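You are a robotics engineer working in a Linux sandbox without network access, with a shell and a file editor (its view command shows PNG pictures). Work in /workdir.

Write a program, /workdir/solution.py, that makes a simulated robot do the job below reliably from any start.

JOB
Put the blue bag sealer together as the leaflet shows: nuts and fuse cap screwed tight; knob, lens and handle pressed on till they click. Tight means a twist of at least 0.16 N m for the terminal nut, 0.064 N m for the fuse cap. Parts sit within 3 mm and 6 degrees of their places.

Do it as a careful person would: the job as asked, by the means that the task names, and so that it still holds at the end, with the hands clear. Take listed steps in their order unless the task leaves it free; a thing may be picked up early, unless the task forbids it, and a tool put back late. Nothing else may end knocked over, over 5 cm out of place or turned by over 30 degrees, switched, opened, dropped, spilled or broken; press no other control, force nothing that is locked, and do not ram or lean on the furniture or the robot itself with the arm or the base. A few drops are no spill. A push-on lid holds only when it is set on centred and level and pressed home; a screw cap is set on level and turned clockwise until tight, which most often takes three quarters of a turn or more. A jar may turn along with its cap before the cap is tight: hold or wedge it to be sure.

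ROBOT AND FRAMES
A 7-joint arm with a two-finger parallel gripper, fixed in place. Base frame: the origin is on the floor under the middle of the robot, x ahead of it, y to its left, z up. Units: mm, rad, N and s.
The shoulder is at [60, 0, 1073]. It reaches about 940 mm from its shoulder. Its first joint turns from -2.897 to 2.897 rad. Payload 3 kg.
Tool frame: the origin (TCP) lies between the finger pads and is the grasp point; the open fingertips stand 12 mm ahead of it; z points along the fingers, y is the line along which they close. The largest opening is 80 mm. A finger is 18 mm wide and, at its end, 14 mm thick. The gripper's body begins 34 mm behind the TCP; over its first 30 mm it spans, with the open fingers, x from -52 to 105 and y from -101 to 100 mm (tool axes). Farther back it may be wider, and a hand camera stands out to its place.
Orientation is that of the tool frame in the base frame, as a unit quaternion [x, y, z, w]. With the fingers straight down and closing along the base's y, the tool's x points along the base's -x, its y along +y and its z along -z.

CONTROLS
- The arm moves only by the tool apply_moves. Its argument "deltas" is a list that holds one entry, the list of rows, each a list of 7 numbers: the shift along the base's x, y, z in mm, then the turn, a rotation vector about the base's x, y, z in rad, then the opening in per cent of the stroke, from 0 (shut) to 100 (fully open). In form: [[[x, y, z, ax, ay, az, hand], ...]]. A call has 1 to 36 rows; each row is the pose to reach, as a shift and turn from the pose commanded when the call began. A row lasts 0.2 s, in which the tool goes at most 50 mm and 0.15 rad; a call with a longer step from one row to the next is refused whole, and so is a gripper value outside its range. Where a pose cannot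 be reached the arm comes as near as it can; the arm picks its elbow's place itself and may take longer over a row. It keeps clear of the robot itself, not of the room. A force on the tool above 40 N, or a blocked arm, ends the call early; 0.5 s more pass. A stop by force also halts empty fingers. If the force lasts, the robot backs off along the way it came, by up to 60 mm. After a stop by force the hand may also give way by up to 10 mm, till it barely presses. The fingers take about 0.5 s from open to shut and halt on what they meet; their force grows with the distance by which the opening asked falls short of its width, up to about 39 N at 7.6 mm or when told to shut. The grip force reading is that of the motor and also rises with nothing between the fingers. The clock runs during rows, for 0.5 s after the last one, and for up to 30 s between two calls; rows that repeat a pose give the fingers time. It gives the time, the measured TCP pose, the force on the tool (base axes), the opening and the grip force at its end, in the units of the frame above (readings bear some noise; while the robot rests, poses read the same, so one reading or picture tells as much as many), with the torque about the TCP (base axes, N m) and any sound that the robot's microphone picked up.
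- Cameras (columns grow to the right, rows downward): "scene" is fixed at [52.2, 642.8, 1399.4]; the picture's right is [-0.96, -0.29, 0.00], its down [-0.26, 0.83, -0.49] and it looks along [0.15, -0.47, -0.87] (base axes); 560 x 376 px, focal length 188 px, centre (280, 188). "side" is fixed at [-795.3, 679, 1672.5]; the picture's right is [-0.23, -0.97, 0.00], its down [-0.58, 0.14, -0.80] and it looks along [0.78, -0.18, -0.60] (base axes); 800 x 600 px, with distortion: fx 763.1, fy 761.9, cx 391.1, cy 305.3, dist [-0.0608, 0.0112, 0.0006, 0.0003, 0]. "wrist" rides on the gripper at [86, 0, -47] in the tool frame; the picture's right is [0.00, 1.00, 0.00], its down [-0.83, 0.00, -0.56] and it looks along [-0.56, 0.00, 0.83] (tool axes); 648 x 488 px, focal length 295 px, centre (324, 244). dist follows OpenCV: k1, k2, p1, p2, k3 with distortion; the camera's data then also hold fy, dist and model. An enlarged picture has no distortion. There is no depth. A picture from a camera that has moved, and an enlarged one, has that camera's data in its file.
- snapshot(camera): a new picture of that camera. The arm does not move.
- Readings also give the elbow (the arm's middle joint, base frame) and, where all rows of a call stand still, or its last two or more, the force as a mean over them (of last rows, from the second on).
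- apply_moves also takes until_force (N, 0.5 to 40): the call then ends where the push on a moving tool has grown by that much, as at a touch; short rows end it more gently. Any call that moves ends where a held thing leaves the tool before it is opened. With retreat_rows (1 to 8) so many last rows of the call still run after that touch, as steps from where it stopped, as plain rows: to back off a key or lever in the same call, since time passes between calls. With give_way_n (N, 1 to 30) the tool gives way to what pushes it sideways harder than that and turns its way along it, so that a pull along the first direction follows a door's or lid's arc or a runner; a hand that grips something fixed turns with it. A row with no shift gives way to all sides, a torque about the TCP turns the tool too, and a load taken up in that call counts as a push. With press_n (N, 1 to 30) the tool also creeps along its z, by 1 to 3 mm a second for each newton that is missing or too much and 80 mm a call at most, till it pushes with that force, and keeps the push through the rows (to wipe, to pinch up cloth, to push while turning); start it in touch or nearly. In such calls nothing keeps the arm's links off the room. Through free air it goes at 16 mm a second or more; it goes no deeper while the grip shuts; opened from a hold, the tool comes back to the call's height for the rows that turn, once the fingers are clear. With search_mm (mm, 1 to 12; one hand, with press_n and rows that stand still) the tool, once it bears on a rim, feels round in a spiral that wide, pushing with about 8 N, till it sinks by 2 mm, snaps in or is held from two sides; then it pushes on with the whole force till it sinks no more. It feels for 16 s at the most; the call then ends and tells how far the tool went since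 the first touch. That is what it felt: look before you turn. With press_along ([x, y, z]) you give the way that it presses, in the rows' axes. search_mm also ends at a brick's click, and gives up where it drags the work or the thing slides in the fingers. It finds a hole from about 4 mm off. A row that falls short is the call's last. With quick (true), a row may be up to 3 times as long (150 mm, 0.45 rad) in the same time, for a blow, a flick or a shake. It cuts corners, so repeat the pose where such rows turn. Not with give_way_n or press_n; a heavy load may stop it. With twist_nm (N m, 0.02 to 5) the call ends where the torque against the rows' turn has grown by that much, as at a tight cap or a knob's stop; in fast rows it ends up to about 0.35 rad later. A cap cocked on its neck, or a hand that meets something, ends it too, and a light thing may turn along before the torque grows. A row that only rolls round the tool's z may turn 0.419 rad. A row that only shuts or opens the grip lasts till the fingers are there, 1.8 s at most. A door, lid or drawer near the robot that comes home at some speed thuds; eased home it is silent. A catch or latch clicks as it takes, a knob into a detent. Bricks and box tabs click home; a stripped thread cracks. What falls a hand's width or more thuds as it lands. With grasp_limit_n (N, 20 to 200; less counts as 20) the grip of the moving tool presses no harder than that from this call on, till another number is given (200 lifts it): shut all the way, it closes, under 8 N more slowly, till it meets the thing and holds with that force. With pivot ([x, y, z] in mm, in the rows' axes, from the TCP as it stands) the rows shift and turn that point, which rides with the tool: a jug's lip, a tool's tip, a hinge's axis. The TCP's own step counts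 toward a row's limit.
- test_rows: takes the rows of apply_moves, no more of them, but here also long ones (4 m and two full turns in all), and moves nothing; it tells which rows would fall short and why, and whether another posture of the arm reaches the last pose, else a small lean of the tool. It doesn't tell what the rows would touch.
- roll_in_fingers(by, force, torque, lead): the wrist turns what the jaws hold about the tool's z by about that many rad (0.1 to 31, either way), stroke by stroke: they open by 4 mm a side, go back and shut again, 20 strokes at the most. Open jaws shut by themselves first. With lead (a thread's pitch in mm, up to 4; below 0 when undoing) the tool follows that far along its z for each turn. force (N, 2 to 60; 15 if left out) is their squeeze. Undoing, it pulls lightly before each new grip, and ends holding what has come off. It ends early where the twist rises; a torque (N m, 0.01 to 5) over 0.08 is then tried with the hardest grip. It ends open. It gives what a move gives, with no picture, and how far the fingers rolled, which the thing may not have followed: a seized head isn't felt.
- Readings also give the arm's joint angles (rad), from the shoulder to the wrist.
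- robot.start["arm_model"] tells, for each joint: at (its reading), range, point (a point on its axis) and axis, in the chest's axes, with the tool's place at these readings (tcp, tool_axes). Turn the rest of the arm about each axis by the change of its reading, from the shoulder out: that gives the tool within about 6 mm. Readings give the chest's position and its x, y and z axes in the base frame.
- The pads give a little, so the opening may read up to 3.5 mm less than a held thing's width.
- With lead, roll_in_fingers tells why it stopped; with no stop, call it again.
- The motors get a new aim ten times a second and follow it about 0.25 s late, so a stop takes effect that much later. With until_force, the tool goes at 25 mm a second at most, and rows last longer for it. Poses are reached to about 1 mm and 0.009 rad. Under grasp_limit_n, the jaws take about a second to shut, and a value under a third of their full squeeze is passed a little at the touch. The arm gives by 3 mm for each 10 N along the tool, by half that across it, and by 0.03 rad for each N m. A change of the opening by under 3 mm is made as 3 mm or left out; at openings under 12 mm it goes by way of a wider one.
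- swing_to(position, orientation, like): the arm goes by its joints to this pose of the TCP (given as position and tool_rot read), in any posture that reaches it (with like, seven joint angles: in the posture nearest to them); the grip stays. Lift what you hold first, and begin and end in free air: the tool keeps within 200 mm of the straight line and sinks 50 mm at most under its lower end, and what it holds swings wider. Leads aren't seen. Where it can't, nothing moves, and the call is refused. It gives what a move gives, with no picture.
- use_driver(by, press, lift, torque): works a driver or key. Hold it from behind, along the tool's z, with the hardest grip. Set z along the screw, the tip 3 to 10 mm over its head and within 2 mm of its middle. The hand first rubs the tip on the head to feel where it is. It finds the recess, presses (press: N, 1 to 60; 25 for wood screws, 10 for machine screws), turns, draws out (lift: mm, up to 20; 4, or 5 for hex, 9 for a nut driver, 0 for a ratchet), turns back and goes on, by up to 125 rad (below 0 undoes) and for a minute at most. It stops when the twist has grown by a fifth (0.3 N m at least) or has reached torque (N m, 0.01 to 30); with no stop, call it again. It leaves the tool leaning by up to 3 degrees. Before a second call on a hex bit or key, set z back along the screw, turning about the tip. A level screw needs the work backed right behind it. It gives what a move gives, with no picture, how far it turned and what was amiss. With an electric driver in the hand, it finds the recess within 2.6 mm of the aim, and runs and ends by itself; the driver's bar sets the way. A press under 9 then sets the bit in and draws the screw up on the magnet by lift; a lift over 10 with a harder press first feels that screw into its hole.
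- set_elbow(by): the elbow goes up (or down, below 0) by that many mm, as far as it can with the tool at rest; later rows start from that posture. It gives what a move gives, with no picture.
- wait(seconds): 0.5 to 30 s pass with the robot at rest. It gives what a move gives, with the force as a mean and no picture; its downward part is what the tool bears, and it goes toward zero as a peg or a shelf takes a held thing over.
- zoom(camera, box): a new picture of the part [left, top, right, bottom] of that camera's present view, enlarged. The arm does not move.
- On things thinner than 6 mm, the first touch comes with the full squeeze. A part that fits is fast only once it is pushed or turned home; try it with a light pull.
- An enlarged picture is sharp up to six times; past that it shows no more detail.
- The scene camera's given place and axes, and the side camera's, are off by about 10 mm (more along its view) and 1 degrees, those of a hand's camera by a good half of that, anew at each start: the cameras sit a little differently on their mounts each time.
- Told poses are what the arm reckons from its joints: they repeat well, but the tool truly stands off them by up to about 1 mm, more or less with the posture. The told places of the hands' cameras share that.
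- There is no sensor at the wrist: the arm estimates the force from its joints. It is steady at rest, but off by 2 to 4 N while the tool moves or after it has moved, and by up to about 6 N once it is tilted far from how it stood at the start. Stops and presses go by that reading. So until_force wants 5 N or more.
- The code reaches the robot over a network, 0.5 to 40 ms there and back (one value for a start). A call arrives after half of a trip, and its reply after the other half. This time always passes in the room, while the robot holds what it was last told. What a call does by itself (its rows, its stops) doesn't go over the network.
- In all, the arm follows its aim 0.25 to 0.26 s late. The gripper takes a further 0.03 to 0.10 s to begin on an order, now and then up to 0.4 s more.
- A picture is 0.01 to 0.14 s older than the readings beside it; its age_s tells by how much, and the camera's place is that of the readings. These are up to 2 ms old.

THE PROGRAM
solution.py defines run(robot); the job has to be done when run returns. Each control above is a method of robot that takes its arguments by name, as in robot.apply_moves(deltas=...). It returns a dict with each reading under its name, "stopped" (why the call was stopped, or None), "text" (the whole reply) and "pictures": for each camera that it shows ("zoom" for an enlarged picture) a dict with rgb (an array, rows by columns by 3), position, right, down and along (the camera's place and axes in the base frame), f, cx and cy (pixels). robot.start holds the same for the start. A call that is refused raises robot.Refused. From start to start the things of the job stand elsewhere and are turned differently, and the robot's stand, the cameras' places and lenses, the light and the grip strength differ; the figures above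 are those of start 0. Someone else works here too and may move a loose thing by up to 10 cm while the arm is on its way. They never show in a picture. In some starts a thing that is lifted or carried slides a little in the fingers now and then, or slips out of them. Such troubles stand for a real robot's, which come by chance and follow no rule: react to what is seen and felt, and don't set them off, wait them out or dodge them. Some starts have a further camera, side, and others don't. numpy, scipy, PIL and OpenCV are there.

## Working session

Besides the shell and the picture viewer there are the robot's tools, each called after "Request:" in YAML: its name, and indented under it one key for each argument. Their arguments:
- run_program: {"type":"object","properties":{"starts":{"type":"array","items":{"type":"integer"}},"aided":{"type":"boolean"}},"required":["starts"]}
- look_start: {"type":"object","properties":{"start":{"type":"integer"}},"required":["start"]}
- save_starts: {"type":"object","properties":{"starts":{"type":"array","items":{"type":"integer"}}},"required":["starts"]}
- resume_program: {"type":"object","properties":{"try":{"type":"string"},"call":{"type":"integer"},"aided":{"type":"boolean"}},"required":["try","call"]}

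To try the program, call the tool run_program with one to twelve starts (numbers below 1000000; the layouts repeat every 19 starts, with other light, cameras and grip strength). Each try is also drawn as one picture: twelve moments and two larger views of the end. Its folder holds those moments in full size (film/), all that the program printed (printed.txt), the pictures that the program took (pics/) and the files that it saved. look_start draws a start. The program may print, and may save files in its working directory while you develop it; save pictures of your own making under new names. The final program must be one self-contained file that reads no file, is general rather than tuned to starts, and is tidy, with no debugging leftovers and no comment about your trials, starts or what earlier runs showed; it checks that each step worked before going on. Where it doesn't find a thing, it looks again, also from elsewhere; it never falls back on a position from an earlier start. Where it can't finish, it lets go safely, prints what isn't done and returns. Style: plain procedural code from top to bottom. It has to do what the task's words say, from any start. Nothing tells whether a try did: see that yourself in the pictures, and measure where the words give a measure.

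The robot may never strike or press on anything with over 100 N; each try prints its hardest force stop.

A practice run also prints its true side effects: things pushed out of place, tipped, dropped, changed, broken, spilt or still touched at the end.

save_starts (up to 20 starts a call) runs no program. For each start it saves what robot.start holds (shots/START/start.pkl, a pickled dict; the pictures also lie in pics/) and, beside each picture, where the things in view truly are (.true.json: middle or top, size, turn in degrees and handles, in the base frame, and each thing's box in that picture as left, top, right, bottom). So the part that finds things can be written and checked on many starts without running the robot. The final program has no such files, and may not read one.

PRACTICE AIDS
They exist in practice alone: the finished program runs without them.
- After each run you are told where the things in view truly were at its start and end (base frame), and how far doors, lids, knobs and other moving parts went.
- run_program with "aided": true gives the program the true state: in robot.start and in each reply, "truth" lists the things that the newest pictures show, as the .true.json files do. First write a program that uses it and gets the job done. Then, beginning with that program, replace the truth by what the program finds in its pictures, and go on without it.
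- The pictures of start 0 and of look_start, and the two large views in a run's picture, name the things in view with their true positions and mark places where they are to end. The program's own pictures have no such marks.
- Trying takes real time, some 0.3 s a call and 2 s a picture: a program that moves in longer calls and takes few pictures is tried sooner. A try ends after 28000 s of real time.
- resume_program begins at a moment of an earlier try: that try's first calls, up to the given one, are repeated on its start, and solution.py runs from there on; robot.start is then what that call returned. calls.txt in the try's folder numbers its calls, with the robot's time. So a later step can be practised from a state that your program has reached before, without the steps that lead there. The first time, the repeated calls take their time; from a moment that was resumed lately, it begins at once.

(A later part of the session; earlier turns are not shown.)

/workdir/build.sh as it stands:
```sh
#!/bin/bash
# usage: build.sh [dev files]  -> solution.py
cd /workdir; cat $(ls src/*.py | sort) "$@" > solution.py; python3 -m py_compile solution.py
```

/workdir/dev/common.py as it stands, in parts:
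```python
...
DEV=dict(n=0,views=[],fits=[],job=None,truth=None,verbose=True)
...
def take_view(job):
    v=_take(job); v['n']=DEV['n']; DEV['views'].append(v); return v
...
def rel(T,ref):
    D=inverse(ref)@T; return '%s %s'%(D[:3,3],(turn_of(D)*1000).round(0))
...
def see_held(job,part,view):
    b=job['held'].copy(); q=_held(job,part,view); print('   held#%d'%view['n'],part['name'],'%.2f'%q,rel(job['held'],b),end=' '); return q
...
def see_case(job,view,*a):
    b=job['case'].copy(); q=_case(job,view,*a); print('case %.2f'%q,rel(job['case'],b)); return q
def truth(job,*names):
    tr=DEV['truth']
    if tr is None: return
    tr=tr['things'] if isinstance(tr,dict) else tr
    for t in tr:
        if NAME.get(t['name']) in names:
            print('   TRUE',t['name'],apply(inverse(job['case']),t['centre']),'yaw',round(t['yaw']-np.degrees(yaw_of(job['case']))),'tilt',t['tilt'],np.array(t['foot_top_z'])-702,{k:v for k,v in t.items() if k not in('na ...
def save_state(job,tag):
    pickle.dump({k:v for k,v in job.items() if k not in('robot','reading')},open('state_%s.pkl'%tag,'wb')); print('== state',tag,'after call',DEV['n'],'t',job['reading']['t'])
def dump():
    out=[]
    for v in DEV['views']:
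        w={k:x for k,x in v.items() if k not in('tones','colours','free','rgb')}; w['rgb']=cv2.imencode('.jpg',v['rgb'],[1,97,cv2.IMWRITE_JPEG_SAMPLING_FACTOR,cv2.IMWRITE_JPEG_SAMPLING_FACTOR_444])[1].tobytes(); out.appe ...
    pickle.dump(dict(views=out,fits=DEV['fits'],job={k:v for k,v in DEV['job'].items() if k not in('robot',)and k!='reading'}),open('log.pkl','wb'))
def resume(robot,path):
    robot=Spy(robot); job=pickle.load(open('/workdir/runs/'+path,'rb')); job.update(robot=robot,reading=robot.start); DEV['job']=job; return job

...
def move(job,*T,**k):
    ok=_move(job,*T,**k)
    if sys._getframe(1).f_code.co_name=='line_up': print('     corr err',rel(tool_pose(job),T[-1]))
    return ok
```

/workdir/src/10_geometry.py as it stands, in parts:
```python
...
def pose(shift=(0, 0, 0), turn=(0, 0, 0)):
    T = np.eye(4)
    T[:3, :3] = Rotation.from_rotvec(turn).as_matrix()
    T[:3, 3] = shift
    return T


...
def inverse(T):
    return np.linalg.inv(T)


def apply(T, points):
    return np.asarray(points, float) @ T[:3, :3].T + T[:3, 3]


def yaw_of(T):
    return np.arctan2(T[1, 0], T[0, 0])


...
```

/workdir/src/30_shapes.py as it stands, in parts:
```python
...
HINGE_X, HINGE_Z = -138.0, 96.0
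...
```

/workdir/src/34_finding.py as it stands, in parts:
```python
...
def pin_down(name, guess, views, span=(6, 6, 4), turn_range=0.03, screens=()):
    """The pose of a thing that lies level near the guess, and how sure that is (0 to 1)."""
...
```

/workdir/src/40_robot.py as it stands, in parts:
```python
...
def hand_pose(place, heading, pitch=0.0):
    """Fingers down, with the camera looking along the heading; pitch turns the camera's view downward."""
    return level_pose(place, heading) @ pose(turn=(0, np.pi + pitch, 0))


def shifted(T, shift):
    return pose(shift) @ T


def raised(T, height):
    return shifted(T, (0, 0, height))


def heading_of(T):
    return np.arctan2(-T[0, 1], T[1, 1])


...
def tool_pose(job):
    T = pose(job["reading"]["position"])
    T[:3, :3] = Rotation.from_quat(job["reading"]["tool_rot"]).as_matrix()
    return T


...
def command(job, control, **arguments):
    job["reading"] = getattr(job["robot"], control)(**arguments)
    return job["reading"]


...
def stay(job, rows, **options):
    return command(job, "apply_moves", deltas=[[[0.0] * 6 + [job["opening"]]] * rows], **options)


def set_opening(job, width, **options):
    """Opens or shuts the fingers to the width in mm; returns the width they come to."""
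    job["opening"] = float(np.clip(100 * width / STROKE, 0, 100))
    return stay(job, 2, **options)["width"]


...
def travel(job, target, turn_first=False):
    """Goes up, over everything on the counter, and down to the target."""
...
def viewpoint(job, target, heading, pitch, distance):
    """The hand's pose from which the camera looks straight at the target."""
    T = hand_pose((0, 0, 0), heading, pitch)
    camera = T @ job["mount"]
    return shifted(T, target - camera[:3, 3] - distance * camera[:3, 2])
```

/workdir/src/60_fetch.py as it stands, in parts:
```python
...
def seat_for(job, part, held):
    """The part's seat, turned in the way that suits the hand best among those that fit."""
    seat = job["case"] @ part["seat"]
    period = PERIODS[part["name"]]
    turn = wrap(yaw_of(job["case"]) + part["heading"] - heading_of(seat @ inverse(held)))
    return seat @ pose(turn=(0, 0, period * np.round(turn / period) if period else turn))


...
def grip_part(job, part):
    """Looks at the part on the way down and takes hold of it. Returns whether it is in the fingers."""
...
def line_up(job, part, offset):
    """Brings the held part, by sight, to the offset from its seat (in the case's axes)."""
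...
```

Request:
resume_program:
  try: "011_start0"
  call: 251
  aided: true

```text
start 0: the program ran to its end; ended at 557 s after 36 calls; force stops 0; side effects: sealer knob is still touched; picture: runs/013_start0/film.png
truly, at the start (base frame, mm): blue sealer case middle [415.0, 491.0, 757.0], turned -47.0 degrees; insulating bar middle [45.0, 660.0, 718.0], turned -46.0 degrees; heating element middle [75.0, 689.0, 715.0], turned -46.0 degrees; clamp rail middle [139.0, 750.0, 718.0], turned -46.0 degrees; clamp rail middle [168.0, 778.0, 718.0], turned -46.0 degrees; strip cover middle [107.0, 720.0, 719.0], turned -46.0 degrees; ceramic fuse middle [584.0, 143.0, 722.0], turned -45.0 degrees; blue pressure arm middle [281.0, 419.0, 724.0], turned -58.0 degrees; hinge pin middle [672.0, 231.0, 720.0], turned -45.0 degrees; terminal nut middle [575.0, 211.0, 712.0], turned 85.0 degrees; terminal nut middle [544.0, 160.0, 712.0], turned -108.0 degrees; fuse cap middle [672.0, 279.0, 719.0], turned -53.0 degrees; timer knob middle [489.0, 176.0, 715.0], turned -154.0 degrees; lamp lens middle [502.0, 239.0, 713.0], turned 150.0 degrees; arm handle middle [605.0, 308.0, 716.0], turned -45.0 degrees; knob tray middle [591.0, 235.0, 712.0], turned -45.0 degrees
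truly, at the end (base frame, mm): blue sealer case middle [414.0, 494.0, 757.0], turned -47.0 degrees; insulating bar middle [447.0, 476.0, 766.0], turned -47.0 degrees; heating element middle [446.0, 476.0, 771.0], turned -47.0 degrees; clamp rail middle [430.0, 461.0, 766.0], turned -48.0 degrees; clamp rail middle [461.0, 491.0, 766.0], turned -47.0 degrees; strip cover middle [446.0, 477.0, 768.0], turned -47.0 degrees; blue pressure arm middle [281.0, 419.0, 724.0], turned -58.0 degrees; hinge pin middle [667.0, 235.0, 726.0], turned -37.0 degrees; terminal nut middle [573.0, 213.0, 712.0], turned 87.0 degrees; terminal nut middle [371.0, 557.0, 778.0], turned -122.0 degrees; fuse cap middle [346.0, 514.0, 784.0], turned -3.0 degrees; timer knob middle [488.0, 176.0, 716.0], turned -151.0 degrees; lamp lens middle [499.0, 239.0, 713.0], turned 153.0 degrees; arm handle middle [599.0, 312.0, 716.0], turned -43.0 degrees; knob tray middle [588.0, 238.0, 712.0], turned -43.0 degrees; bag sealer leaflet middle [718.0, 465.0, 841.0], turned -41.0 degrees
rce': 8} [ 284.79 -160.7    18.07] F [0.7, -0.7, 0.0] M [0.22, 0.01, -0.05] w 34.3 | 
grip F [1.1, -0.9, 0.3] M [ 0.22 -0.19  0.01] w 23.4 knob [488.0, 176.0, 715.0] -154.0 0 [ 5. 22.] tray [590.0, 234.0, 712.0] -45.0 0 [ 0. 20.]
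0.1 F [-0.3, -1.2, -2.6] M [ 0.05 -0.33 -0.01] w 23.4 knob [488.0, 176.0, 718.0] -154.0 2 [ 6. 25.] tray [591.0, 233.0, 715.0] -46.0 2 [ 0. 26.]
0.2 F [0.3, -1.6, -0.1] M [ 0.08 -0.59  0.13] w 23.8 knob [488.0, 176.0, 719.0] -155.0 4 [ 7. 27.] tray [591.0, 233.0, 717.0] -46.0 3 [ 0. 30.]
-0.1 F [-1.8, -0.7, -0.4] M [ 0.64  0.31 -0.15] w 23.4 knob [489.0, 176.0, 718.0] -155.0 0 [ 7. 24.] tray [593.0, 232.0, 714.0] -47.0 1 [ 0. 23.]
-0.2 F [0.8, 2.0, 1.6] M [ 0.95  0.75 -0.25] w 23.8 knob [489.0, 175.0, 718.0] -155.0 1 [ 7. 25.] tray [593.0, 231.0, 714.0] -46.0 1 [ 0. 23.]
0.2 F [1.3, -2.4, -2.4] M [-0.19 -0.49 -0.02] w 23.4 knob [486.0, 176.0, 716.0] -157.0 1 [ 5. 22.] tray [592.0, 228.0, 712.0] -48.0 0 [ 0. 20.]
-0.2 F [-2.1, -0.1, 0.5] M [0.51 0.3  0.21] w 23.8 knob [488.0, 176.0, 716.0] -157.0 1 [ 5. 23.] tray [594.0, 229.0, 712.0] -48.0 0 [ 0. 20.]
0 F [0.3, 0.0, -1.7] M [ 0.19 -0.12  0.01] w 23.4 knob [488.0, 176.0, 716.0] -157.0 0 [ 5. 22.] tray [594.0, 227.0, 712.0] -49.0 0 [ 0. 20.]
  #20 apply {'until_force': 8} [ 285.21 -160.68   18.07] F [-0.4, -0.6, -0.4] M [0.22, -0.02, 0.15] w 34.3 | 
grip F [-1.7, -0.5, -0.1] M [ 0.25 -0.04 -0.05] w 23.8 knob [488.0, 176.0, 716.0] -157.0 0 [ 5. 22.] tray [594.0, 228.0, 712.0] -49.0 0 [ 0. 20.]
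0.1 F [-1.5, 0.6, -2.2] M [ 0.42 -0.22  0.13] w 23.8 knob [488.0, 176.0, 718.0] -157.0 1 [ 7. 25.] tray [594.0, 228.0, 714.0] -49.0 1 [ 0. 24.]
0.2 F [-1.5, -2.8, 1.6] M [ 0.85 -0.54  0.26] w 23.8 knob [488.0, 176.0, 720.0] -157.0 5 [ 8. 27.] tray [594.0, 228.0, 718.0] -48.0 3 [ 0. 32.]
-0.1 F [-0.4, -0.3, 0.1] M [-0.21  0.04 -0.15] w 23.8 knob [489.0, 175.0, 716.0] -155.0 1 [ 5. 23.] tray [592.0, 232.0, 712.0] -46.0 0 [ 0. 21.]
-0.2 F [0.7, 0.4, 0.0] M [-0.44  0.26  0.03] w 24.1 knob [489.0, 176.0, 718.0] -155.0 2 [ 7. 25.] tray [592.0, 232.0, 714.0] -46.0 1 [ 0. 23.]
0.2 F [-1.9, -1.7, 1.3] M [ 0.86 -0.37 -0.23] w 23.8 knob [488.0, 177.0, 716.0] -152.0 1 [ 5. 23.] tray [588.0, 238.0, 712.0] -43.0 0 [ 0. 21.]
-0.2 F [-2.6, -0.6, -1.6] M [-0.41  0.16  0.35] w 23.8 knob [488.0, 176.0, 716.0] -151.0 1 [ 5. 23.] tray [588.0, 238.0, 712.0] -43.0 0 [ 0. 21.]
0 F [-2.5, -2.0, -0.2] M [-0.   -0.33  0.1 ] w 23.4 knob [488.0, 176.0, 716.0] -151.0 1 [ 5. 22.] tray [588.0, 238.0, 712.0] -43.0 0 [ 0. 20.]
```

```bash
cd /workdir && sed -n 60,104p runs/010_start0/printed.txt | cut -c1-420; sed -n 230,244p runs/010_start0/calls.txt
```

```text
## fuse
  #78 apply {'until_force': 8.0} [ 374.08 -113.06   36.11] F [-1.0, 0.3, 2.6] M [0.13, -0.17, 0.26] w 16.5 | 
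  #79 apply {'until_force': 8.0} [ 374.15 -113.13   36.11] F [-1.1, -0.3, 2.2] M [0.22, -0.22, 0.22] w 16.5 | 
  gripped True 5.0
   held#83 fuse 0.70 [-0.13  0.42  0.14] [ 1. -2.  0.] case 0.68 [-0.1   0.06 -0.28] [-0.  0. -1.]
     corr err [0.63 0.55 0.66] [ 0.  3. -2.]
   held#85 fuse 0.71 [-0.02  0.12 -0.06] [ 1. -1.  0.] case 0.67 [ 0.09  0.17 -0.2 ] [-0. -0. -0.]
     corr err [-0.73  0.21 -0.35] [2. 1. 5.]
   held#87 fuse 0.71 [ 0.03 -0.08 -0.  ] [ 0. -1.  0.] case 0.68 [ 0.05 -0.08  0.27] [-0.  0.  0.]
     corr err [-0.27 -0.08 -0.28] [ 3.  0. -3.]
   held#89 fuse 0.68 [-0.01 -0.01  0.03] [ 0.  0. -0.] case 0.66 [-0.05 -0.1   0.1 ] [-0. -0.  0.]
     corr err [ 0.13 -0.05  0.12] [-6. -5. -3.]
   TRUE ceramic fuse [-60.25 -36.79  98.06] yaw -15 tilt 1 [ 82. 114.] {}
  #91 apply {'until_force': 6} [-59.56 -36.62  92.46] F [-1.8, -0.7, 0.9] M [0.36, -0.31, 0.33] w 5.0 | stopped in row 13: the force on the tool changed by as much as was asked; the commanded pose now lies on the row's line, as far along as the tool got
   TRUE ceramic fuse [-60.27 -36.78  76.06] yaw -15 tilt 1 [60. 92.] {}
case 0.63 [-0.04 -0.14 -0.09] [-0.  0. -0.]
  result 0.51 [-0.06 -0.02 -0.4 ] [ 0. -0.  0.]
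   TRUE ceramic fuse [-60.23 -36.65  76.14] yaw -15 tilt 0 [60. 92.] {}
== state 8 after call 96 t 420.6
## fuse cap
  #102 apply {'until_force': 8.0} [333.64  44.91  27.35] F [-1.3, -1.3, 2.0] M [0.41, -0.14, 0.2] w 33.0 | 
  #103 apply {'until_force': 8.0} [333.57  44.98  27.55] F [-1.1, -1.2, 2.1] M [0.4, -0.13, 0.21] w 33.0 | 
  gripped True 22.1
   held#107 cap 0.51 [0.4  0.4  0.87] [ 0. -1.  0.] case 0.69 [ 0.05  0.06 -0.2 ] [-0.  0. -1.]
     corr err [-0.58 -0.7  -0.94] [0. 3. 2.]
   held#109 cap 0.48 [-0.13 -0.19  0.14] [-1. -2.  0.] case 0.66 [ 0.5  -0.01  0.2 ] [-0.  0. -1.]
     corr err [-0.09  0.    0.52] [ 2.  2. -4.]
   held#111 cap 0.49 [ 0.   -0.04  0.02] [-1. -1.  0.] case 0.68 [-0.38  0.26  0.08] [-0. -0.  2.]
     corr err [0.78 0.36 0.2 ] [-4. -3. -1.]
   held#113 cap 0.45 [ 0.   -0.02  0.01] [-0. -1. -0.] case 0.67 [-0.12 -0.1  -0.07] [-0. -0. -0.]
     corr err [-0.13 -0.5  -0.02] [ 3.  2. -0.]
   TRUE fuse cap [-59.6  -36.22 111.1 ] yaw 43 tilt 0 [ 98. 125.] {}
  #115 apply {'until_force': 6} [-59.67 -36.42  94.8 ] F [-0.8, 0.7, 1.6] M [0.19, -0.2, 0.31] w 22.1 | stopped in row 15: the force on the tool changed by as much as was asked; the commanded pose now lies on the row's line, as far along as the tool got
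cap -4.0 71.0 heading 42.7 grip 38.7 22.1 Mz 0.31
   TRUE ceramic fuse [-59.56 -37.6   76.1 ] yaw -15 tilt 0 [60. 92.] {}
   TRUE fuse cap [-60.29 -36.93  85.1 ] yaw 43 tilt 0 [71. 99.] {}
== state 8b after call 116 t 444.6
  #117 roll_ {'by': 10, 'force': 15, 'torque': 0.1, 'lead': 1.5} [-59.87 -36.78  93.7 ] F [-1.1, 0.2, 1.6] M [0.07, -0.28, 0.03] w 35.0 | fingers rolled: 10.001 strokes: 5
cap 147.0 69.0 heading 9.3 grip 0.1 35.0 Mz 0.03
  #119 roll_ {'by': 10, 'force': 15, 'torque': 0.1, 'lead': 1.5} [-59.79 -36.85  93.9 ] F [-1.1, 0.2, -0.8] M [0.18, -0.32, 0.08] w 35.3 | fingers rolled: 2.426 strokes: 3 stopped: the twist at the wrist rose to the torque asked for
cap 3.0 69.0 heading 97.1 grip 0.1 35.3 Mz 0.08
case 0.65 [-0.61 -0.55  0.14] [-0. -0.  1.]
  result 0.76 [-0.38  0.35  8.15] [ 0.  0. -0.]
   TRUE fuse cap [-59.73 -36.31  81.97] yaw 50 tilt 0 [69. 96.] {}
== state 9 after call 124 t 509.7
230 438.9 s snapshot
231 440.0 s apply_moves
232 440.0 s snapshot
233 441.0 s apply_moves
234 444.6 s apply_moves
235 444.6 s snapshot
236 482.6 s roll_in_fingers
237 482.6 s snapshot
238 505.5 s roll_in_fingers
239 505.5 s snapshot
240 506.7 s apply_moves
241 508.4 s apply_moves
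242 509.7 s apply_moves
243 509.7 s snapshot
244 513.0 s apply_moves
```

```bash
cd /workdir && cat > dev/exp4.py <<'E'

def run(robot):
    job=resume(robot,'010_start0/state_9.pkl'); job['opening']=35.3/.8
    def yaw():
        take_view(job); return [t for t in DEV['truth'] if t['name']=='fuse cap'][0]['yaw']
    try:
        H=tool_pose(job); H=hand_pose(H[:3,3],heading_of(H)+0.5)
        for grip in (0,20,0,25,30,200,0):
            set_opening(job,34); move(job,H)
            if grip: set_opening(job,0,grasp_limit_n=grip); stay(job,4)
            out=[]
            for a in np.arange(1,9)*0.12:
                move(job,H@pose(turn=(0,0,a)),turn_pace=0.04); out.append(job['reading']['ft_torque'][2])
            print('grip',grip,job['reading']['finger_force'],'Mz',out,'mean',np.mean(out[3:]).round(3),'yaw',yaw(),'F',job['reading']['wrist_force'])
    finally: dump()
E
./build.sh dev/common.py dev/exp4.py
```

```text
(no output)
```

Request:
resume_program:
  try: "010_start0"
  call: 239
  aided: true

```text
start 0: the program ran to its end; ended at 620 s after 85 calls; force stops 0; side effects: none; picture: runs/014_start0/film.png
truly, at the start (base frame, mm): blue sealer case middle [415.0, 491.0, 757.0], turned -47.0 degrees; insulating bar middle [45.0, 660.0, 718.0], turned -46.0 degrees; heating element middle [75.0, 689.0, 715.0], turned -46.0 degrees; clamp rail middle [139.0, 750.0, 718.0], turned -46.0 degrees; clamp rail middle [168.0, 778.0, 718.0], turned -46.0 degrees; strip cover middle [107.0, 720.0, 719.0], turned -46.0 degrees; ceramic fuse middle [584.0, 143.0, 722.0], turned -45.0 degrees; blue pressure arm middle [281.0, 419.0, 724.0], turned -58.0 degrees; hinge pin middle [672.0, 231.0, 720.0], turned -45.0 degrees; terminal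 nut middle [575.0, 211.0, 712.0], turned 85.0 degrees; terminal nut middle [544.0, 160.0, 712.0], turned -108.0 degrees; fuse cap middle [672.0, 279.0, 719.0], turned -53.0 degrees; timer knob middle [489.0, 176.0, 715.0], turned -154.0 degrees; lamp lens middle [502.0, 239.0, 713.0], turned 150.0 degrees; arm handle middle [605.0, 308.0, 716.0], turned -45.0 degrees; knob tray middle [591.0, 235.0, 712.0], turned -45.0 degrees
truly, at the end (base frame, mm): blue sealer case middle [414.0, 494.0, 757.0], turned -47.0 degrees; insulating bar middle [447.0, 476.0, 766.0], turned -47.0 degrees; heating element middle [446.0, 477.0, 771.0], turned -47.0 degrees; clamp rail middle [431.0, 461.0, 766.0], turned -48.0 degrees; clamp rail middle [462.0, 492.0, 766.0], turned -48.0 degrees; strip cover middle [446.0, 477.0, 768.0], turned -47.0 degrees; ceramic fuse middle [346.0, 514.0, 778.0], turned -62.0 degrees; blue pressure arm middle [281.0, 419.0, 724.0], turned -58.0 degrees; hinge pin middle [672.0, 230.0, 720.0], turned -45.0 degrees; terminal nut middle [575.0, 211.0, 712.0], turned 85.0 degrees; terminal nut middle [372.0, 558.0, 778.0], turned -122.0 degrees; fuse cap middle [347.0, 514.0, 784.0], turned -9.0 degrees; timer knob middle [489.0, 176.0, 715.0], turned -154.0 degrees; lamp lens middle [502.0, 239.0, 713.0], turned 150.0 degrees; arm handle middle [605.0, 308.0, 716.0], turned -45.0 degrees; broken biscuit middle [471.0, 743.0, 944.0], turned -45.0 degrees
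grip 0 0.1 Mz [0.05, 0.07, 0.11, 0.16, 0.18, 0.03, 0.08, 0.31] mean 0.152 yaw -8.0 F [-0.6, -0.1, -0.1]
  #14 apply {'grasp_limit_n': 20} [-59.11 -35.8   91.37] F [-1.0, -1.6, 0.4] M [0.17, 0.12, 0.03] w 22.4 | 
grip 20 18.4 Mz [0.12, 0.02, 0.22, 0.23, 0.24, 0.13, 0.01, 0.01] mean 0.124 yaw -8.0 F [-1.7, -0.8, 2.7]
grip 0 0.1 Mz [-0.12, -0.05, 0.16, 0.11, 0.14, 0.15, 0.03, 0.24] mean 0.134 yaw -8.0 F [-0.6, 0.0, 0.3]
  #38 apply {'grasp_limit_n': 25} [-58.69 -35.78  91.87] F [0.6, 0.1, 1.1] M [0.09, 0.01, 0.08] w 22.4 | 
grip 25 22.3 Mz [0.08, 0.13, 0.34, 0.25, 0.25, 0.22, 0.07, 0.22] mean 0.202 yaw -9.0 F [-1.6, -3.5, 0.1]
  #51 apply {'grasp_limit_n': 30} [-59.82 -35.82  91.97] F [-0.6, -2.3, 0.2] M [0.45, 0.0, 0.06] w 22.4 | 
grip 30 23.8 Mz [0.31, 0.28, 0.21, 0.53, 0.25, 0.14, 0.44, 0.48] mean 0.368 yaw -9.0 F [-3.7, 0.0, 0.9]
  #64 apply {'grasp_limit_n': 200} [-58.83 -35.64  91.87] F [-2.8, -0.6, -0.6] M [0.08, -0.19, 0.12] w 22.1 | 
grip 200 39.0 Mz [0.27, 0.01, 0.23, 0.35, 0.18, 0.12, 0.18, 0.2] mean 0.206 yaw -9.0 F [-2.5, -0.1, 0.2]
grip 0 0.1 Mz [-0.13, 0.03, 0.08, -0.05, -0.01, 0.08, 0.09, 0.19] mean 0.06 yaw -9.0 F [-0.7, 0.8, 0.6]
```

```bash
cd /workdir && cat > dev/exp4.py <<'E'

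def run(robot):
    job=resume(robot,'010_start0/state_9.pkl'); job['opening']=35.3/.8
    def yaw():
        take_view(job); return [t for t in DEV['truth'] if t['name']=='fuse cap'][0]['yaw']
    try:
        print(yaw())
        for tq in (0.05,0.08,0.1,0.15,0.2,0.25,0.3,0.35,0.4,0.5):
            r=command(job,'roll_in_fingers',by=2,force=15,torque=tq,lead=1.5); print(yaw(), [k for k in r])
    finally: dump()
E
./build.sh dev/common.py dev/exp4.py
```

```text
(no output)
```

Request:
resume_program:
  try: "010_start0"
  call: 239
  aided: true

```text
start 0: the program ran to its end; ended at 663 s after 21 calls; force stops 0; side effects: none; picture: runs/015_start0/film.png
truly, at the start (base frame, mm): blue sealer case middle [415.0, 491.0, 757.0], turned -47.0 degrees; insulating bar middle [45.0, 660.0, 718.0], turned -46.0 degrees; heating element middle [75.0, 689.0, 715.0], turned -46.0 degrees; clamp rail middle [139.0, 750.0, 718.0], turned -46.0 degrees; clamp rail middle [168.0, 778.0, 718.0], turned -46.0 degrees; strip cover middle [107.0, 720.0, 719.0], turned -46.0 degrees; ceramic fuse middle [584.0, 143.0, 722.0], turned -45.0 degrees; blue pressure arm middle [281.0, 419.0, 724.0], turned -58.0 degrees; hinge pin middle [672.0, 231.0, 720.0], turned -45.0 degrees; terminal nut middle [575.0, 211.0, 712.0], turned 85.0 degrees; terminal nut middle [544.0, 160.0, 712.0], turned -108.0 degrees; fuse cap middle [672.0, 279.0, 719.0], turned -53.0 degrees; timer knob middle [489.0, 176.0, 715.0], turned -154.0 degrees; lamp lens middle [502.0, 239.0, 713.0], turned 150.0 degrees; arm handle middle [605.0, 308.0, 716.0], turned -45.0 degrees; knob tray middle [591.0, 235.0, 712.0], turned -45.0 degrees
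truly, at the end (base frame, mm): blue sealer case middle [413.0, 493.0, 757.0], turned -47.0 degrees; insulating bar middle [446.0, 476.0, 766.0], turned -47.0 degrees; heating element middle [445.0, 476.0, 771.0], turned -47.0 degrees; clamp rail middle [430.0, 461.0, 766.0], turned -47.0 degrees; clamp rail middle [461.0, 491.0, 766.0], turned -47.0 degrees; strip cover middle [445.0, 476.0, 768.0], turned -47.0 degrees; blue pressure arm middle [281.0, 419.0, 724.0], turned -58.0 degrees; hinge pin middle [672.0, 230.0, 720.0], turned -45.0 degrees; terminal nut middle [575.0, 211.0, 712.0], turned 85.0 degrees; terminal nut middle [371.0, 556.0, 778.0], turned -122.0 degrees; fuse cap middle [346.0, 513.0, 784.0], turned -8.0 degrees; timer knob middle [489.0, 176.0, 715.0], turned -154.0 degrees; lamp lens middle [502.0, 239.0, 713.0], turned 150.0 degrees; arm handle middle [605.0, 308.0, 716.0], turned -45.0 degrees; broken biscuit middle [471.0, 743.0, 944.0], turned -45.0 degrees; taped biscuit carton middle [526.0, 755.0, 822.0], turned -43.0 degrees
xes', 'fingers rolled', 'strokes', 'truth', 'pictures']
  #10 roll_ {'by': 2, 'force': 15, 'torque': 0.2, 'lead': 1.5} [-59.44 -36.45  91.77] F [-2.3, 0.4, 0.0] M [0.14, -0.33, 0.17] w 35.0 | fingers rolled: 0.646 strokes: 2 stopped: the twist at the wrist rose to the torque asked for
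-7.0 ['stopped', 'text', 't', 'position', 'tool_rot', 'wrist_force', 'mean force', 'ft_torque', 'width', 'finger_force', 'joint angles', 'elbow', 'chest position', 'chest axes', 'fingers rolled', 'strokes', 'truth', 'pictures']
  #12 roll_ {'by': 2, 'force': 15, 'torque': 0.25, 'lead': 1.5} [-58.87 -36.56  91.66] F [-0.7, 0.5, 1.1] M [0.1, -0.06, 0.1] w 34.6 | fingers rolled: 2.007 strokes: 3
-8.0 ['stopped', 'text', 't', 'position', 'tool_rot', 'wrist_force', 'mean force', 'ft_torque', 'width', 'finger_force', 'joint angles', 'elbow', 'chest position', 'chest axes', 'fingers rolled', 'strokes', 'truth', 'pictures']
  #14 roll_ {'by': 2, 'force': 15, 'torque': 0.3, 'lead': 1.5} [-58.81 -36.21  91.77] F [-1.1, 0.6, 1.2] M [0.11, -0.34, 0.25] w 35.6 | fingers rolled: 2.007 strokes: 3
-8.0 ['stopped', 'text', 't', 'position', 'tool_rot', 'wrist_force', 'mean force', 'ft_torque', 'width', 'finger_force', 'joint angles', 'elbow', 'chest position', 'chest axes', 'fingers rolled', 'strokes', 'truth', 'pictures']
  #16 roll_ {'by': 2, 'force': 15, 'torque': 0.35, 'lead': 1.5} [-59.04 -37.49  92.16] F [-1.3, 1.2, -0.4] M [0.11, -0.36, 0.09] w 35.3 | fingers rolled: 2.007 strokes: 3
-8.0 ['stopped', 'text', 't', 'position', 'tool_rot', 'wrist_force', 'mean force', 'ft_torque', 'width', 'finger_force', 'joint angles', 'elbow', 'chest position', 'chest axes', 'fingers rolled', 'strokes', 'truth', 'pictures']
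  #18 roll_ {'by': 2, 'force': 15, 'torque': 0.4, 'lead': 1.5} [-58.76 -37.34  92.56] F [-0.3, 0.0, 0.0] M [0.3, -0.09, -0.01] w 35.3 | fingers rolled: 2.007 strokes: 2
-8.0 ['stopped', 'text', 't', 'position', 'tool_rot', 'wrist_force', 'mean force', 'ft_torque', 'width', 'finger_force', 'joint angles', 'elbow', 'chest position', 'chest axes', 'fingers rolled', 'strokes', 'truth', 'pictures']
  #20 roll_ {'by': 2, 'force': 15, 'torque': 0.5, 'lead': 1.5} [-57.84 -37.51  92.86] F [1.7, -1.0, 0.5] M [0.21, -0.04, 0.33] w 35.6 | fingers rolled: 2.007 strokes: 2
-8.0 ['stopped', 'text', 't', 'position', 'tool_rot', 'wrist_force', 'mean force', 'ft_torque', 'width', 'finger_force', 'joint angles', 'elbow', 'chest position', 'chest axes', 'fingers rolled', 'strokes', 'truth', 'pictures']
```

```bash
cd /workdir && cut -c1-260 runs/015_start0/printed.txt | head -12; grep -h "roll_\|^nut" runs/00[789]_start0/printed.txt | cut -c1-300
```

```text
-8.0
  #2 roll_ {'by': 2, 'force': 15, 'torque': 0.05, 'lead': 1.5} [-59.1  -35.94  91.97] F [-0.5, -0.1, -1.6] M [0.3, -0.19, 0.03] w 35.3 | fingers rolled: 0.0 strokes: 2 stopped: the twist at the wrist rose to the torque asked for
-8.0 ['stopped', 'text', 't', 'position', 'tool_rot', 'wrist_force', 'mean force', 'ft_torque', 'width', 'finger_force', 'joint angles', 'elbow', 'chest position', 'chest axes', 'fingers rolled', 'strokes', 'truth', 'pictures']
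  #4 roll_ {'by': 2, 'force': 15, 'torque': 0.08, 'lead': 1.5} [-59.03 -36.01  91.87] F [-1.1, 0.7, 1.4] M [0.03, -0.35, -0.1] w 35.3 | fingers rolled: 0.0 strokes: 2 stopped: the twist at the wrist rose to the torque asked for
-8.0 ['stopped', 'text', 't', 'position', 'tool_rot', 'wrist_force', 'mean force', 'ft_torque', 'width', 'finger_force', 'joint angles', 'elbow', 'chest position', 'chest axes', 'fingers rolled', 'strokes', 'truth', 'pictures']
  #6 roll_ {'by': 2, 'force': 15, 'torque': 0.1, 'lead': 1.5} [-58.96 -36.07  91.87] F [-1.5, -0.1, 0.7] M [0.15, -0.17, -0.14] w 35.6 | fingers rolled: 0.035 strokes: 2 stopped: the twist at the wrist rose to the torque asked for
-7.0 ['stopped', 'text', 't', 'position', 'tool_rot', 'wrist_force', 'mean force', 'ft_torque', 'width', 'finger_force', 'joint angles', 'elbow', 'chest position', 'chest axes', 'fingers rolled', 'strokes', 'truth', 'pictures']
  #8 roll_ {'by': 2, 'force': 15, 'torque': 0.15, 'lead': 1.5} [-58.94 -36.5   91.77] F [-0.4, 0.1, -0.4] M [0.15, -0.2, 0.12] w 35.6 | fingers rolled: 0.279 strokes: 2 stopped: the twist at the wrist rose to the torque asked for
-8.0 ['stopped', 'text', 't', 'position', 'tool_rot', 'wrist_force', 'mean force', 'ft_torque', 'width', 'finger_force', 'joint angles', 'elbow', 'chest position', 'chest axes', 'fingers rolled', 'strokes', 'truth', 'pictures']
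  #10 roll_ {'by': 2, 'force': 15, 'torque': 0.2, 'lead': 1.5} [-59.44 -36.45  91.77] F [-2.3, 0.4, 0.0] M [0.14, -0.33, 0.17] w 35.0 | fingers rolled: 0.646 strokes: 2 stopped: the twist at the wrist rose to the torque asked for
-7.0 ['stopped', 'text', 't', 'position', 'tool_rot', 'wrist_force', 'mean force', 'ft_torque', 'width', 'finger_force', 'joint angles', 'elbow', 'chest position', 'chest axes', 'fingers rolled', 'strokes', 'truth', 'pictures']
  #12 roll_ {'by': 2, 'force': 15, 'torque': 0.25, 'lead': 1.5} [-58.87 -36.56  91.66] F [-0.7, 0.5, 1.1] M [0.1, -0.06, 0.1] w 34.6 | fingers rolled: 2.007 strokes: 3
  #1 roll_ {'by': 20, 'force': 20, 'torque': 0.22, 'lead': 1.0} [-74.86  11.97  89.53] F [-1.7, -0.2, 0.2] M [0.26, -0.31, 0.12] w 34.6 | fingers rolled: 17.628 strokes: 7
  #1 roll_ {'by': 20, 'force': 20, 'torque': 0.22, 'lead': 1.0} [-74.77  11.48  88.83] F [-1.5, 1.0, 0.4] M [-0.02, -0.21, 0.01] w 33.7 | fingers rolled: 13.526 strokes: 8 stopped: the twist at the wrist rose to the torque asked for
```

```bash
cd /workdir
cat > dev/exp5.py <<'E'

def bring(job,part,off):
    print('##',part['label'])
    ok=grip_part(job,part); print('  gripped',ok,job['reading']['width'])
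    move(job,raised(tool_pose(job),25),pace=8); print('  lifted F',job['reading']['wrist_force'],job['reading']['ft_torque']); v=take_view(job); see_held(job,part,v); truth(job,part['name'])
    hand=shifted(seat_for(job,part,job['held']),job['case'][:3,:3]@off)@inverse(job['held'])
    travel(job,raised(hand,10)); line_up(job,part,off); truth(job,part['name'])
def release(job,part):
    set_opening(job,job['reading']['width']+8); move(job,raised(tool_pose(job),45),pace=10); job['opening']=100.;stay(job,3)
    v=take_view(job); see_case(job,v); seat=seat_for(job,part,job['held'])
    T,q=pin_down(part['name'],seat,[v],(0,0,6),0); print('  result %.2f'%q,rel(T,seat)); part['pose']=T;part['done']=True; truth(job,part['name'])
def press(job,part,h):
    move(job,raised(tool_pose(job),-h),pace=2,until_force=6); take_view(job); truth(job,part['name'])
    for f in (10,15,20,25,30):
        r=stay(job,5,press_n=f); take_view(job); truth(job,part['name'])
        if 'click' in r['text']: break
def run(robot):
    job=resume(robot,'010_start0/state_9.pkl'); P=job['parts']
    try:
        part=P[10]; bring(job,part,(0,0,15)); save_state(job,'l'); press(job,part,16); release(job,part); save_state(job,'11')
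        part=P[11]; bring(job,part,(0,0,46)); save_state(job,'a')
        for dz in (-15,-15,-16.5):
            move(job,raised(tool_pose(job),dz),pace=3,until_force=8); v=take_view(job); see_held(job,part,v); truth(job,'arm')
        release(job,part); save_state(job,'12')
        for d,pitch in ((170,-0.3),(150,-0.5)):
            travel(job,viewpoint(job,apply(job['case'],(HINGE_X,-10,HINGE_Z)),yaw_of(job['case'])+np.pi/2,pitch,d)); take_view(job); robot.zoom(camera='wrist',box=[244,184,404,304])
        part=P[12]; bring(job,part,(0,-62,0)); save_state(job,'p')
        for dy in (10,25,28):
            move(job,shifted(tool_pose(job),job['case'][:3,1]*dy),pace=3,until_force=8); take_view(job); truth(job,'pin','arm','case')
        release(job,part); save_state(job,'13')
        part=P[13]; bring(job,part,(0,0,14)); save_state(job,'h'); press(job,part,15); release(job,part); save_state(job,'14')
    finally: dump()
E
./build.sh dev/common.py dev/exp5.py
```

```text
(no output)
```

Request:
resume_program:
  try: "010_start0"
  call: 243
  aided: true

```text
start 0: the program ran to its end; ended at 643 s after 131 calls; force stops 1, the hardest at 40 N; side effects: none; picture: runs/016_start0/film.png
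truly, at the start (base frame, mm): blue sealer case middle [415.0, 491.0, 757.0], turned -47.0 degrees; insulating bar middle [45.0, 660.0, 718.0], turned -46.0 degrees; heating element middle [75.0, 689.0, 715.0], turned -46.0 degrees; clamp rail middle [139.0, 750.0, 718.0], turned -46.0 degrees; clamp rail middle [168.0, 778.0, 718.0], turned -46.0 degrees; strip cover middle [107.0, 720.0, 719.0], turned -46.0 degrees; ceramic fuse middle [584.0, 143.0, 722.0], turned -45.0 degrees; blue pressure arm middle [281.0, 419.0, 724.0], turned -58.0 degrees; hinge pin middle [672.0, 231.0, 720.0], turned -45.0 degrees; terminal nut middle [575.0, 211.0, 712.0], turned 85.0 degrees; terminal nut middle [544.0, 160.0, 712.0], turned -108.0 degrees; fuse cap middle [672.0, 279.0, 719.0], turned -53.0 degrees; timer knob middle [489.0, 176.0, 715.0], turned -154.0 degrees; lamp lens middle [502.0, 239.0, 713.0], turned 150.0 degrees; arm handle middle [605.0, 308.0, 716.0], turned -45.0 degrees; knob tray middle [591.0, 235.0, 712.0], turned -45.0 degrees
truly, at the end (base frame, mm): blue sealer case middle [414.0, 494.0, 757.0], turned -47.0 degrees; insulating bar middle [447.0, 476.0, 766.0], turned -47.0 degrees; heating element middle [446.0, 477.0, 771.0], turned -47.0 degrees; clamp rail middle [431.0, 462.0, 766.0], turned -48.0 degrees; clamp rail middle [462.0, 491.0, 766.0], turned -47.0 degrees; strip cover middle [447.0, 477.0, 768.0], turned -47.0 degrees; blue pressure arm middle [424.0, 504.0, 795.0], turned -46.0 degrees; hinge pin middle [327.0, 602.0, 797.0], turned -47.0 degrees; terminal nut middle [575.0, 211.0, 712.0], turned 85.0 degrees; terminal nut middle [372.0, 558.0, 778.0], turned -122.0 degrees; fuse cap middle [347.0, 514.0, 784.0], turned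 -3.0 degrees; timer knob middle [488.0, 176.0, 715.0], turned -154.0 degrees; lamp lens middle [465.0, 385.0, 771.0], turned 116.0 degrees; arm handle middle [499.0, 424.0, 817.0], turned -47.0 degrees; bag sealer leaflet middle [718.0, 465.0, 841.0], turned -41.0 degrees; knob tray middle [591.0, 235.0, 712.0], turned -45.0 degrees
gripped True 45.5
  lifted F [-0.6, 0.8, -2.0] [0.05, -0.33, -0.04]
   held#104 handle 0.71 [ 0.88 -0.07  1.19] [-4. -5. -2.]    TRUE arm handle [265.26  14.19  37.96] yaw 2 tilt 0 [28. 48.] {}
   held#106 handle 0.67 [ 0.16 -0.03 -0.03] [-2. -4.  2.] case 0.78 [ 0.02 -0.3   0.08] [-0.  0.  0.]
     corr err [-0.2   0.04  0.31] [ 3.  2. -1.]
   held#108 handle 0.68 [ 0.06 -0.02  0.  ] [-1. -0.  1.] case 0.75 [ 0.02  0.04 -0.02] [-0.  0.  0.]
     corr err [-0.02 -0.18  0.42] [-6. -4. -1.]
   held#110 handle 0.66 [0.01 0.01 0.01] [-0. -1.  1.] case 0.74 [-0.18 -0.26  0.09] [-0.  0.  1.]
     corr err [ 0.2   0.19 -0.32] [4. 3. 8.]
   held#112 handle 0.66 [ 0.01  0.   -0.01] [ 0.  0. -0.] case 0.70 [0.3  0.38 0.06] [-0.  0. -0.]
     corr err [ 0.06  0.27 -0.43] [ 3.  2. -2.]
   TRUE arm handle [109.56  11.88 128.95] yaw 0 tilt 0 [120. 139.] {}
== state h after call 113 t 627.6
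  #114 apply {'until_force': 6} [110.04  12.12 123.75] F [0.9, 0.9, 2.3] M [0.2, 0.01, 0.1] w 45.5 | stops so far: 1, the hardest at 40 N stopped in row 9: the force on the tool changed by as much as was asked; the commanded pose now lies on the row's line, as far along as the tool got
   TRUE arm handle [109.55  11.89 115.95] yaw 0 tilt 0 [106. 126.] {}
  #116 apply {'press_n': 10} [110.51  12.91 123.35] F [0.2, 0.0, 10.1] M [0.16, 0.05, 0.1] w 45.5 | stops so far: 1, the hardest at 40 N
   TRUE arm handle [110.23  12.63 115.95] yaw 0 tilt 0 [106. 126.] {}
  #118 apply {'press_n': 15} [110.42  13.41 123.15] F [-0.4, 0.4, 15.8] M [0.16, 0.06, 0.1] w 45.5 | stops so far: 1, the hardest at 40 N
   TRUE arm handle [109.5   13.3  115.95] yaw 0 tilt 0 [106. 126.] {}
  #120 apply {'press_n': 20} [110.25  13.97 123.25] F [-0.4, -0.1, 19.8] M [0.14, 0.09, 0.12] w 45.5 | stops so far: 1, the hardest at 40 N
   TRUE arm handle [110.17  14.04 115.95] yaw 0 tilt 0 [106. 126.] {}
  #122 apply {'press_n': 25} [110.52  14.4  122.05] F [-1.0, -1.5, 25.0] M [0.12, 0.17, 0.06] w 45.5 | heard: snap stops so far: 1, the hardest at 40 N
   TRUE arm handle [110.17  14.04 114.95] yaw 0 tilt 0 [105. 125.] {}
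  #124 apply {'press_n': 30} [110.22  14.81 122.05] F [-1.8, -2.7, 31.1] M [0.07, 0.27, 0.12] w 45.5 | stops so far: 1, the hardest at 40 N
   TRUE arm handle [110.12  15.45 114.95] yaw 0 tilt 0 [105. 125.] {}
case 0.73 [-0.25 -0.16 -0.05] [-0.  0. -1.]
  result 0.76 [ 0.03  3.58 -0.05] [-0.  1.  6.]
   TRUE arm handle [109.67  14.96 115.  ] yaw 0 tilt 0 [105. 125.] {}
== state 14 after call 129 t 642.7
```

```bash
cd /workdir && grep -v "corr err" runs/016_start0/printed.txt | cut -c1-330 | head -90
```

```text
## lamp lens
  #6 apply {'until_force': 8.0} [ 247.39 -107.73   18.44] F [-0.2, -0.1, 2.5] M [0.23, -0.09, 0.24] w 27.1 | 
  #7 apply {'until_force': 8.0} [ 247.89 -107.93   18.44] F [-1.2, 0.4, 0.4] M [0.15, -0.12, 0.17] w 27.1 | 
  gripped True 15.8
  lifted F [-0.8, 0.5, -0.1] [-0.08, -0.13, -0.14]
   held#10 lens 0.58 [-0.36  0.57  0.23] [ 0.  1. -0.]    TRUE lamp lens [ 248.18 -107.93   36.74] yaw 197 tilt 0 [29. 44.] {}
   held#12 lens 0.59 [ 0.07  0.02 -0.03] [-0.  0. -0.] case 0.82 [ 0.62 -0.05 -0.16] [ 0. -0. -0.]
   held#14 lens 0.59 [-0.04  0.08 -0.02] [ 1. -0. -0.] case 0.79 [0.25 0.2  0.04] [ 0. -0. -0.]
   held#16 lens 0.59 [-0.02  0.01  0.01] [0. 0. 0.] case 0.80 [-0.06  0.13  0.09] [ 0. -0.  0.]
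   held#18 lens 0.65 [ 0.02 -0.02 -0.01] [ 0. -0.  0.] case 0.81 [ 0.03 -0.   -0.05] [ 0. -0. -0.]
   TRUE lamp lens [115.05 -37.87  83.9 ] yaw 167 tilt 0 [77. 92.] {}
== state l after call 19 t 529.1
  #20 apply {'until_force': 6} [114.91 -36.38  78.  ] F [-1.9, -0.2, 0.5] M [0.32, -0.34, 0.15] w 15.5 | stopped in row 9: the force on the tool changed by as much as was asked; the commanded pose now lies on the row's line, as far along as the tool got
   TRUE lamp lens [114.98 -36.44  70.9 ] yaw 167 tilt 1 [64. 79.] {}
  #22 apply {'press_n': 10} [115.23 -35.45  76.5 ] F [-3.3, -2.2, 9.1] M [0.32, -0.38, 0.26] w 15.5 | 
   TRUE lamp lens [114.98 -36.44  69.9 ] yaw 167 tilt 1 [62. 77.] {}
  #24 apply {'press_n': 15} [115.39 -35.86  75.3 ] F [-4.7, -4.5, 14.0] M [0.32, -0.27, 0.33] w 15.8 | heard: snap
   TRUE lamp lens [114.98 -36.44  68.9 ] yaw 166 tilt 0 [61. 76.] {}
  #26 apply {'press_n': 20} [115.38 -35.72  75.1 ] F [-6.1, -5.4, 20.0] M [0.3, -0.29, 0.33] w 15.8 | 
   TRUE lamp lens [114.98 -36.44  68.9 ] yaw 165 tilt 0 [61. 76.] {}
  #28 apply {'press_n': 25} [115.15 -35.23  73.5 ] F [-7.4, -6.6, 24.2] M [0.33, -0.33, 0.3] w 15.8 | 
   TRUE lamp lens [114.98 -36.44  68.9 ] yaw 163 tilt 0 [61. 76.] {}
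  #30 apply {'press_n': 30} [115.14 -35.23  73.1 ] F [-3.1, -1.8, 3.0] M [0.42, -0.27, 0.3] w 15.8 | stops so far: 1, the hardest at 40 N stopped in row 2: the force on the tool passed its limit at 40 N (the readings are from after the stop); the commanded pose is now the measured one
   TRUE lamp lens [114.98 -36.44  68.9 ] yaw 163 tilt 0 [61. 76.] {}
case 0.68 [ 0.06 -0.39 -0.07] [ 0. -0.  1.]
  result 0.72 [ 0.39 -1.08  0.92] [-0. -0.  0.]
   TRUE lamp lens [114.89 -36.14  68.97] yaw 163 tilt 0 [61. 76.] {}
== state 11 after call 35 t 542.7
## pressure arm
  #41 apply {'until_force': 8.0} [  -0.05 -154.05   28.8 ] F [-0.4, 0.3, 1.1] M [0.13, -0.12, 0.24] w 47.5 | stops so far: 1, the hardest at 40 N
  #42 apply {'until_force': 8.0} [  -0.05 -154.05   28.8 ] F [-0.5, 0.5, 1.3] M [0.11, -0.13, 0.24] w 47.5 | stops so far: 1, the hardest at 40 N
  gripped True 36.0
  lifted F [-0.5, -1.1, -3.8] [0.45, -0.09, -0.2]
   held#45 arm 0.69 [ 0.34 -0.05  0.73] [ 0. -9.  3.]    TRUE blue pressure arm [ -34.14 -149.     47.04] yaw -11 tilt 0 [23. 70.] {}
   held#47 arm 0.83 [-0.01  0.03 -0.03] [ 1. -0. -0.] case 0.75 [ 0.3   0.12 -0.08] [-0.  0.  0.]
   held#49 arm 0.82 [ 0.04  0.04 -0.09] [ 1. -1. -0.] case 0.84 [-0.47 -0.01  0.03] [-0.  0. -0.]
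   held#51 arm 0.82 [ 0.01  0.02 -0.01] [ 1. -0. -0.] case 0.84 [-0.01  0.02  0.05] [-0.  0. -0.]
   TRUE blue pressure arm [ -0.01  11.4  139.13] yaw 0 tilt 0 [117. 162.] {}
== state a after call 51 t 560.4
  #52 apply {'until_force': 8} [ 35.    11.76 130.59] F [-0.9, 1.3, -0.4] M [0.1, -0.25, 0.16] w 36.0 | stops so far: 1, the hardest at 40 N
   held#53 arm 0.82 [-0.03 -0.01  0.07] [0. 1. 0.]    TRUE blue pressure arm [ -0.03  11.41 124.13] yaw 0 tilt 0 [101. 147.] {}
  #54 apply {'until_force': 8} [ 35.19  11.85 115.59] F [0.4, 0.3, 0.3] M [0.09, -0.12, 0.19] w 36.0 | stops so far: 1, the hardest at 40 N
   held#55 arm 0.81 [ 0.   -0.   -0.01] [-0. -0. -0.]    TRUE blue pressure arm [ -0.04  11.42 109.13] yaw 0 tilt 0 [ 86. 132.] {}
  #56 apply {'until_force': 8} [35.17 11.86 99.69] F [-2.2, 1.2, 0.2] M [-0.06, -0.57, 0.25] w 36.0 | stops so far: 1, the hardest at 40 N
   held#57 arm 0.79 [-0.17  0.16  0.41] [-1.  4. -2.]    TRUE blue pressure arm [-0.06 11.44 93.13] yaw 0 tilt 0 [ 70. 116.] {}
case 0.54 [-0.13  0.13  0.33] [ 0. -0.  1.]
  result 0.77 [ 0.43 -0.07 -0.25] [-0.  1.  2.]
   TRUE blue pressure arm [ 0.09 11.31 92.79] yaw 0 tilt 0 [ 71. 116.] {}
== state 12 after call 61 t 570.1
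## hinge pin
  #71 apply {'until_force': 8.0} [370.13 -19.68  19.47] F [-1.1, 0.1, 0.7] M [0.06, -0.34, 0.22] w 26.1 | stops so far: 1, the hardest at 40 N
  #72 apply {'until_force': 8.0} [370.13 -19.68  19.57] F [-1.1, 0.1, 0.1] M [0.06, -0.2, 0.12] w 26.1 | stops so far: 1, the hardest at 40 N
  gripped True 14.5
  lifted F [1.1, 0.7, -2.6] [0.14, 0.06, 0.15]
   held#75 pin 0.72 [ 0.05 -0.34  1.08] [ 6. -0. -5.]    TRUE hinge pin [369.47  10.35  43.39] yaw 1 tilt 90 [34. 54.] {}
   held#77 pin 0.71 [-0.06 -0.21  0.16] [-2. -0. -0.] case 0.73 [-0.05  0.47 -0.45] [-0. -0. -1.]
   held#79 pin 0.72 [ 0.   -0.13  0.04] [ 0. -0. -0.] case 0.71 [ 0.12 -0.04 -0.03] [-0.  0.  0.]
   held#81 pin 0.68 [ 0.   -0.05  0.04] [-1. -0.  0.] case 0.75 [-0.09 -0.17  0.1 ] [ 0.  0. -0.]
   held#83 pin 0.70 [ 0.    0.03 -0.05] [1. 0. 0.] case 0.71 [ 0.35 -0.18  0.13] [ 0.  0. -1.]
   TRUE hinge pin [-137.78  -52.45   96.14] yaw 0 tilt 90 [ 86. 106.] {}
== state p after call 84 t 596.2
  #85 apply {'until_force': 8} [-137.42  -73.17   98.42] F [-1.0, -0.3, -0.6] M [0.14, -0.4, 0.03] w 14.5 | stops so far: 1, the hardest at 40 N
   TRUE blue sealer case [-0.52 -0.79 55.04] yaw 0 tilt 0 [  0. 110.] {}
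   TRUE blue pressure arm [-0.27 11.22 93.05] yaw 0 tilt 0 [ 71. 116.] {}
   TRUE hinge pin [-138.18  -42.55   96.15] yaw 0 tilt 90 [ 86. 107.] {}
  #87 apply {'until_force': 8} [-137.68  -47.91   97.94] F [-0.7, -1.7, 1.7] M [0.4, -0.36, 0.01] w 14.5 | stops so far: 1, the hardest at 40 N
   TRUE blue sealer case [-0.52 -0.79 55.04] yaw 0 tilt 0 [  0. 110.] {}
   TRUE blue pressure arm [-0.27 11.22 93.05] yaw 0 tilt 0 [ 71. 116.] {}
   TRUE hinge pin [-137.81  -17.06   96.17] yaw 0 tilt 90 [ 86. 106.] {}
  #89 apply {'until_force': 8} [-137.7   -21.38   97.76] F [-2.2, -3.7, 1.4] M [0.29, -0.01, 0.09] w 14.5 | stops so far: 1, the hardest at 40 N
   TRUE blue sealer case [-0.52 -0.79 55.04] yaw 0 tilt 0 [  0. 110.] {}
   TRUE blue pressure arm [-0.27 11.22 93.05] yaw 0 tilt 0 [ 71. 116.] {}
   TRUE hinge pin [-138.18    9.11   96.18] yaw 0 tilt 90 [ 86. 106.] {}
case 0.77 [-0.34  0.4  -0.18] [ 0. -0. -1.]
  result 0.37 [ 0.3  -0.22 -0.58] [0. 0. 2.]
   TRUE hinge pin [-137.85    8.59   95.36] yaw 0 tilt 90 [ 85. 105.] {}
== state 13 after call 94 t 607.7
## handle
  #100 apply {'until_force': 8.0} [265.44  14.57  20.86] F [0.3, -1.5, 1.3] M [0.34, -0.12, 0.23] w 55.4 | stops so far: 1, the hardest at 40 N
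  #101 apply {'until_force': 8.0} [266.59  14.19  21.06] F [0.3, -1.5, 0.4] M [0.36, -0.1, 0.22] w 55.4 | stops so far: 1, the hardest at 40 N
  gripped True 45.5
  lifted F [-0.6, 0.8, -2.0] [0.05, -0.33, -0.04]
   held#104 handle 0.71 [ 0.88 -0.07  1.19] [-4. -5. -2.]    TRUE arm handle [265.26  14.19  37.96] yaw 2 tilt 0 [28. 48.] {}
   held#106 handle 0.67 [ 0.16 -0.03 -0.03] [-2. -4.  2.] case 0.78 [ 0.02 -0.3   0.08] [-0.  0.  0.]
   held#108 handle 0.68 [ 0.06 -0.02  0.  ] [-1. -0.  1.] case 0.75 [ 0.02  0.04 -0.02] [-0.  0.  0.]
   held#110 handle 0.66 [0.01 0.01 0.01] [-0. -1.  1.] case 0.74 [-0.18 -0.26  0.09] [-0.  0.  1.]
   held#112 handle 0.66 [ 0.01  0.   -0.01] [ 0.  0. -0.] case 0.70 [0.3  0.38 0.06] [-0.  0. -0.]
   TRUE arm handle [109.56  11.88 128.95] yaw 0 tilt 0 [120. 139.] {}
== state h after call 113 t 627.6
  #114 apply {'until_force': 6} [110.04  12.12 123.75] F [0.9, 0.9, 2.3] M [0.2, 0.01, 0.1] w 45.5 | stops so far: 1, the hardest at 40 N stopped in row 9: the force on the tool changed by as much as was asked; the commanded pose now lies on the row's line, as far along as the tool got
```

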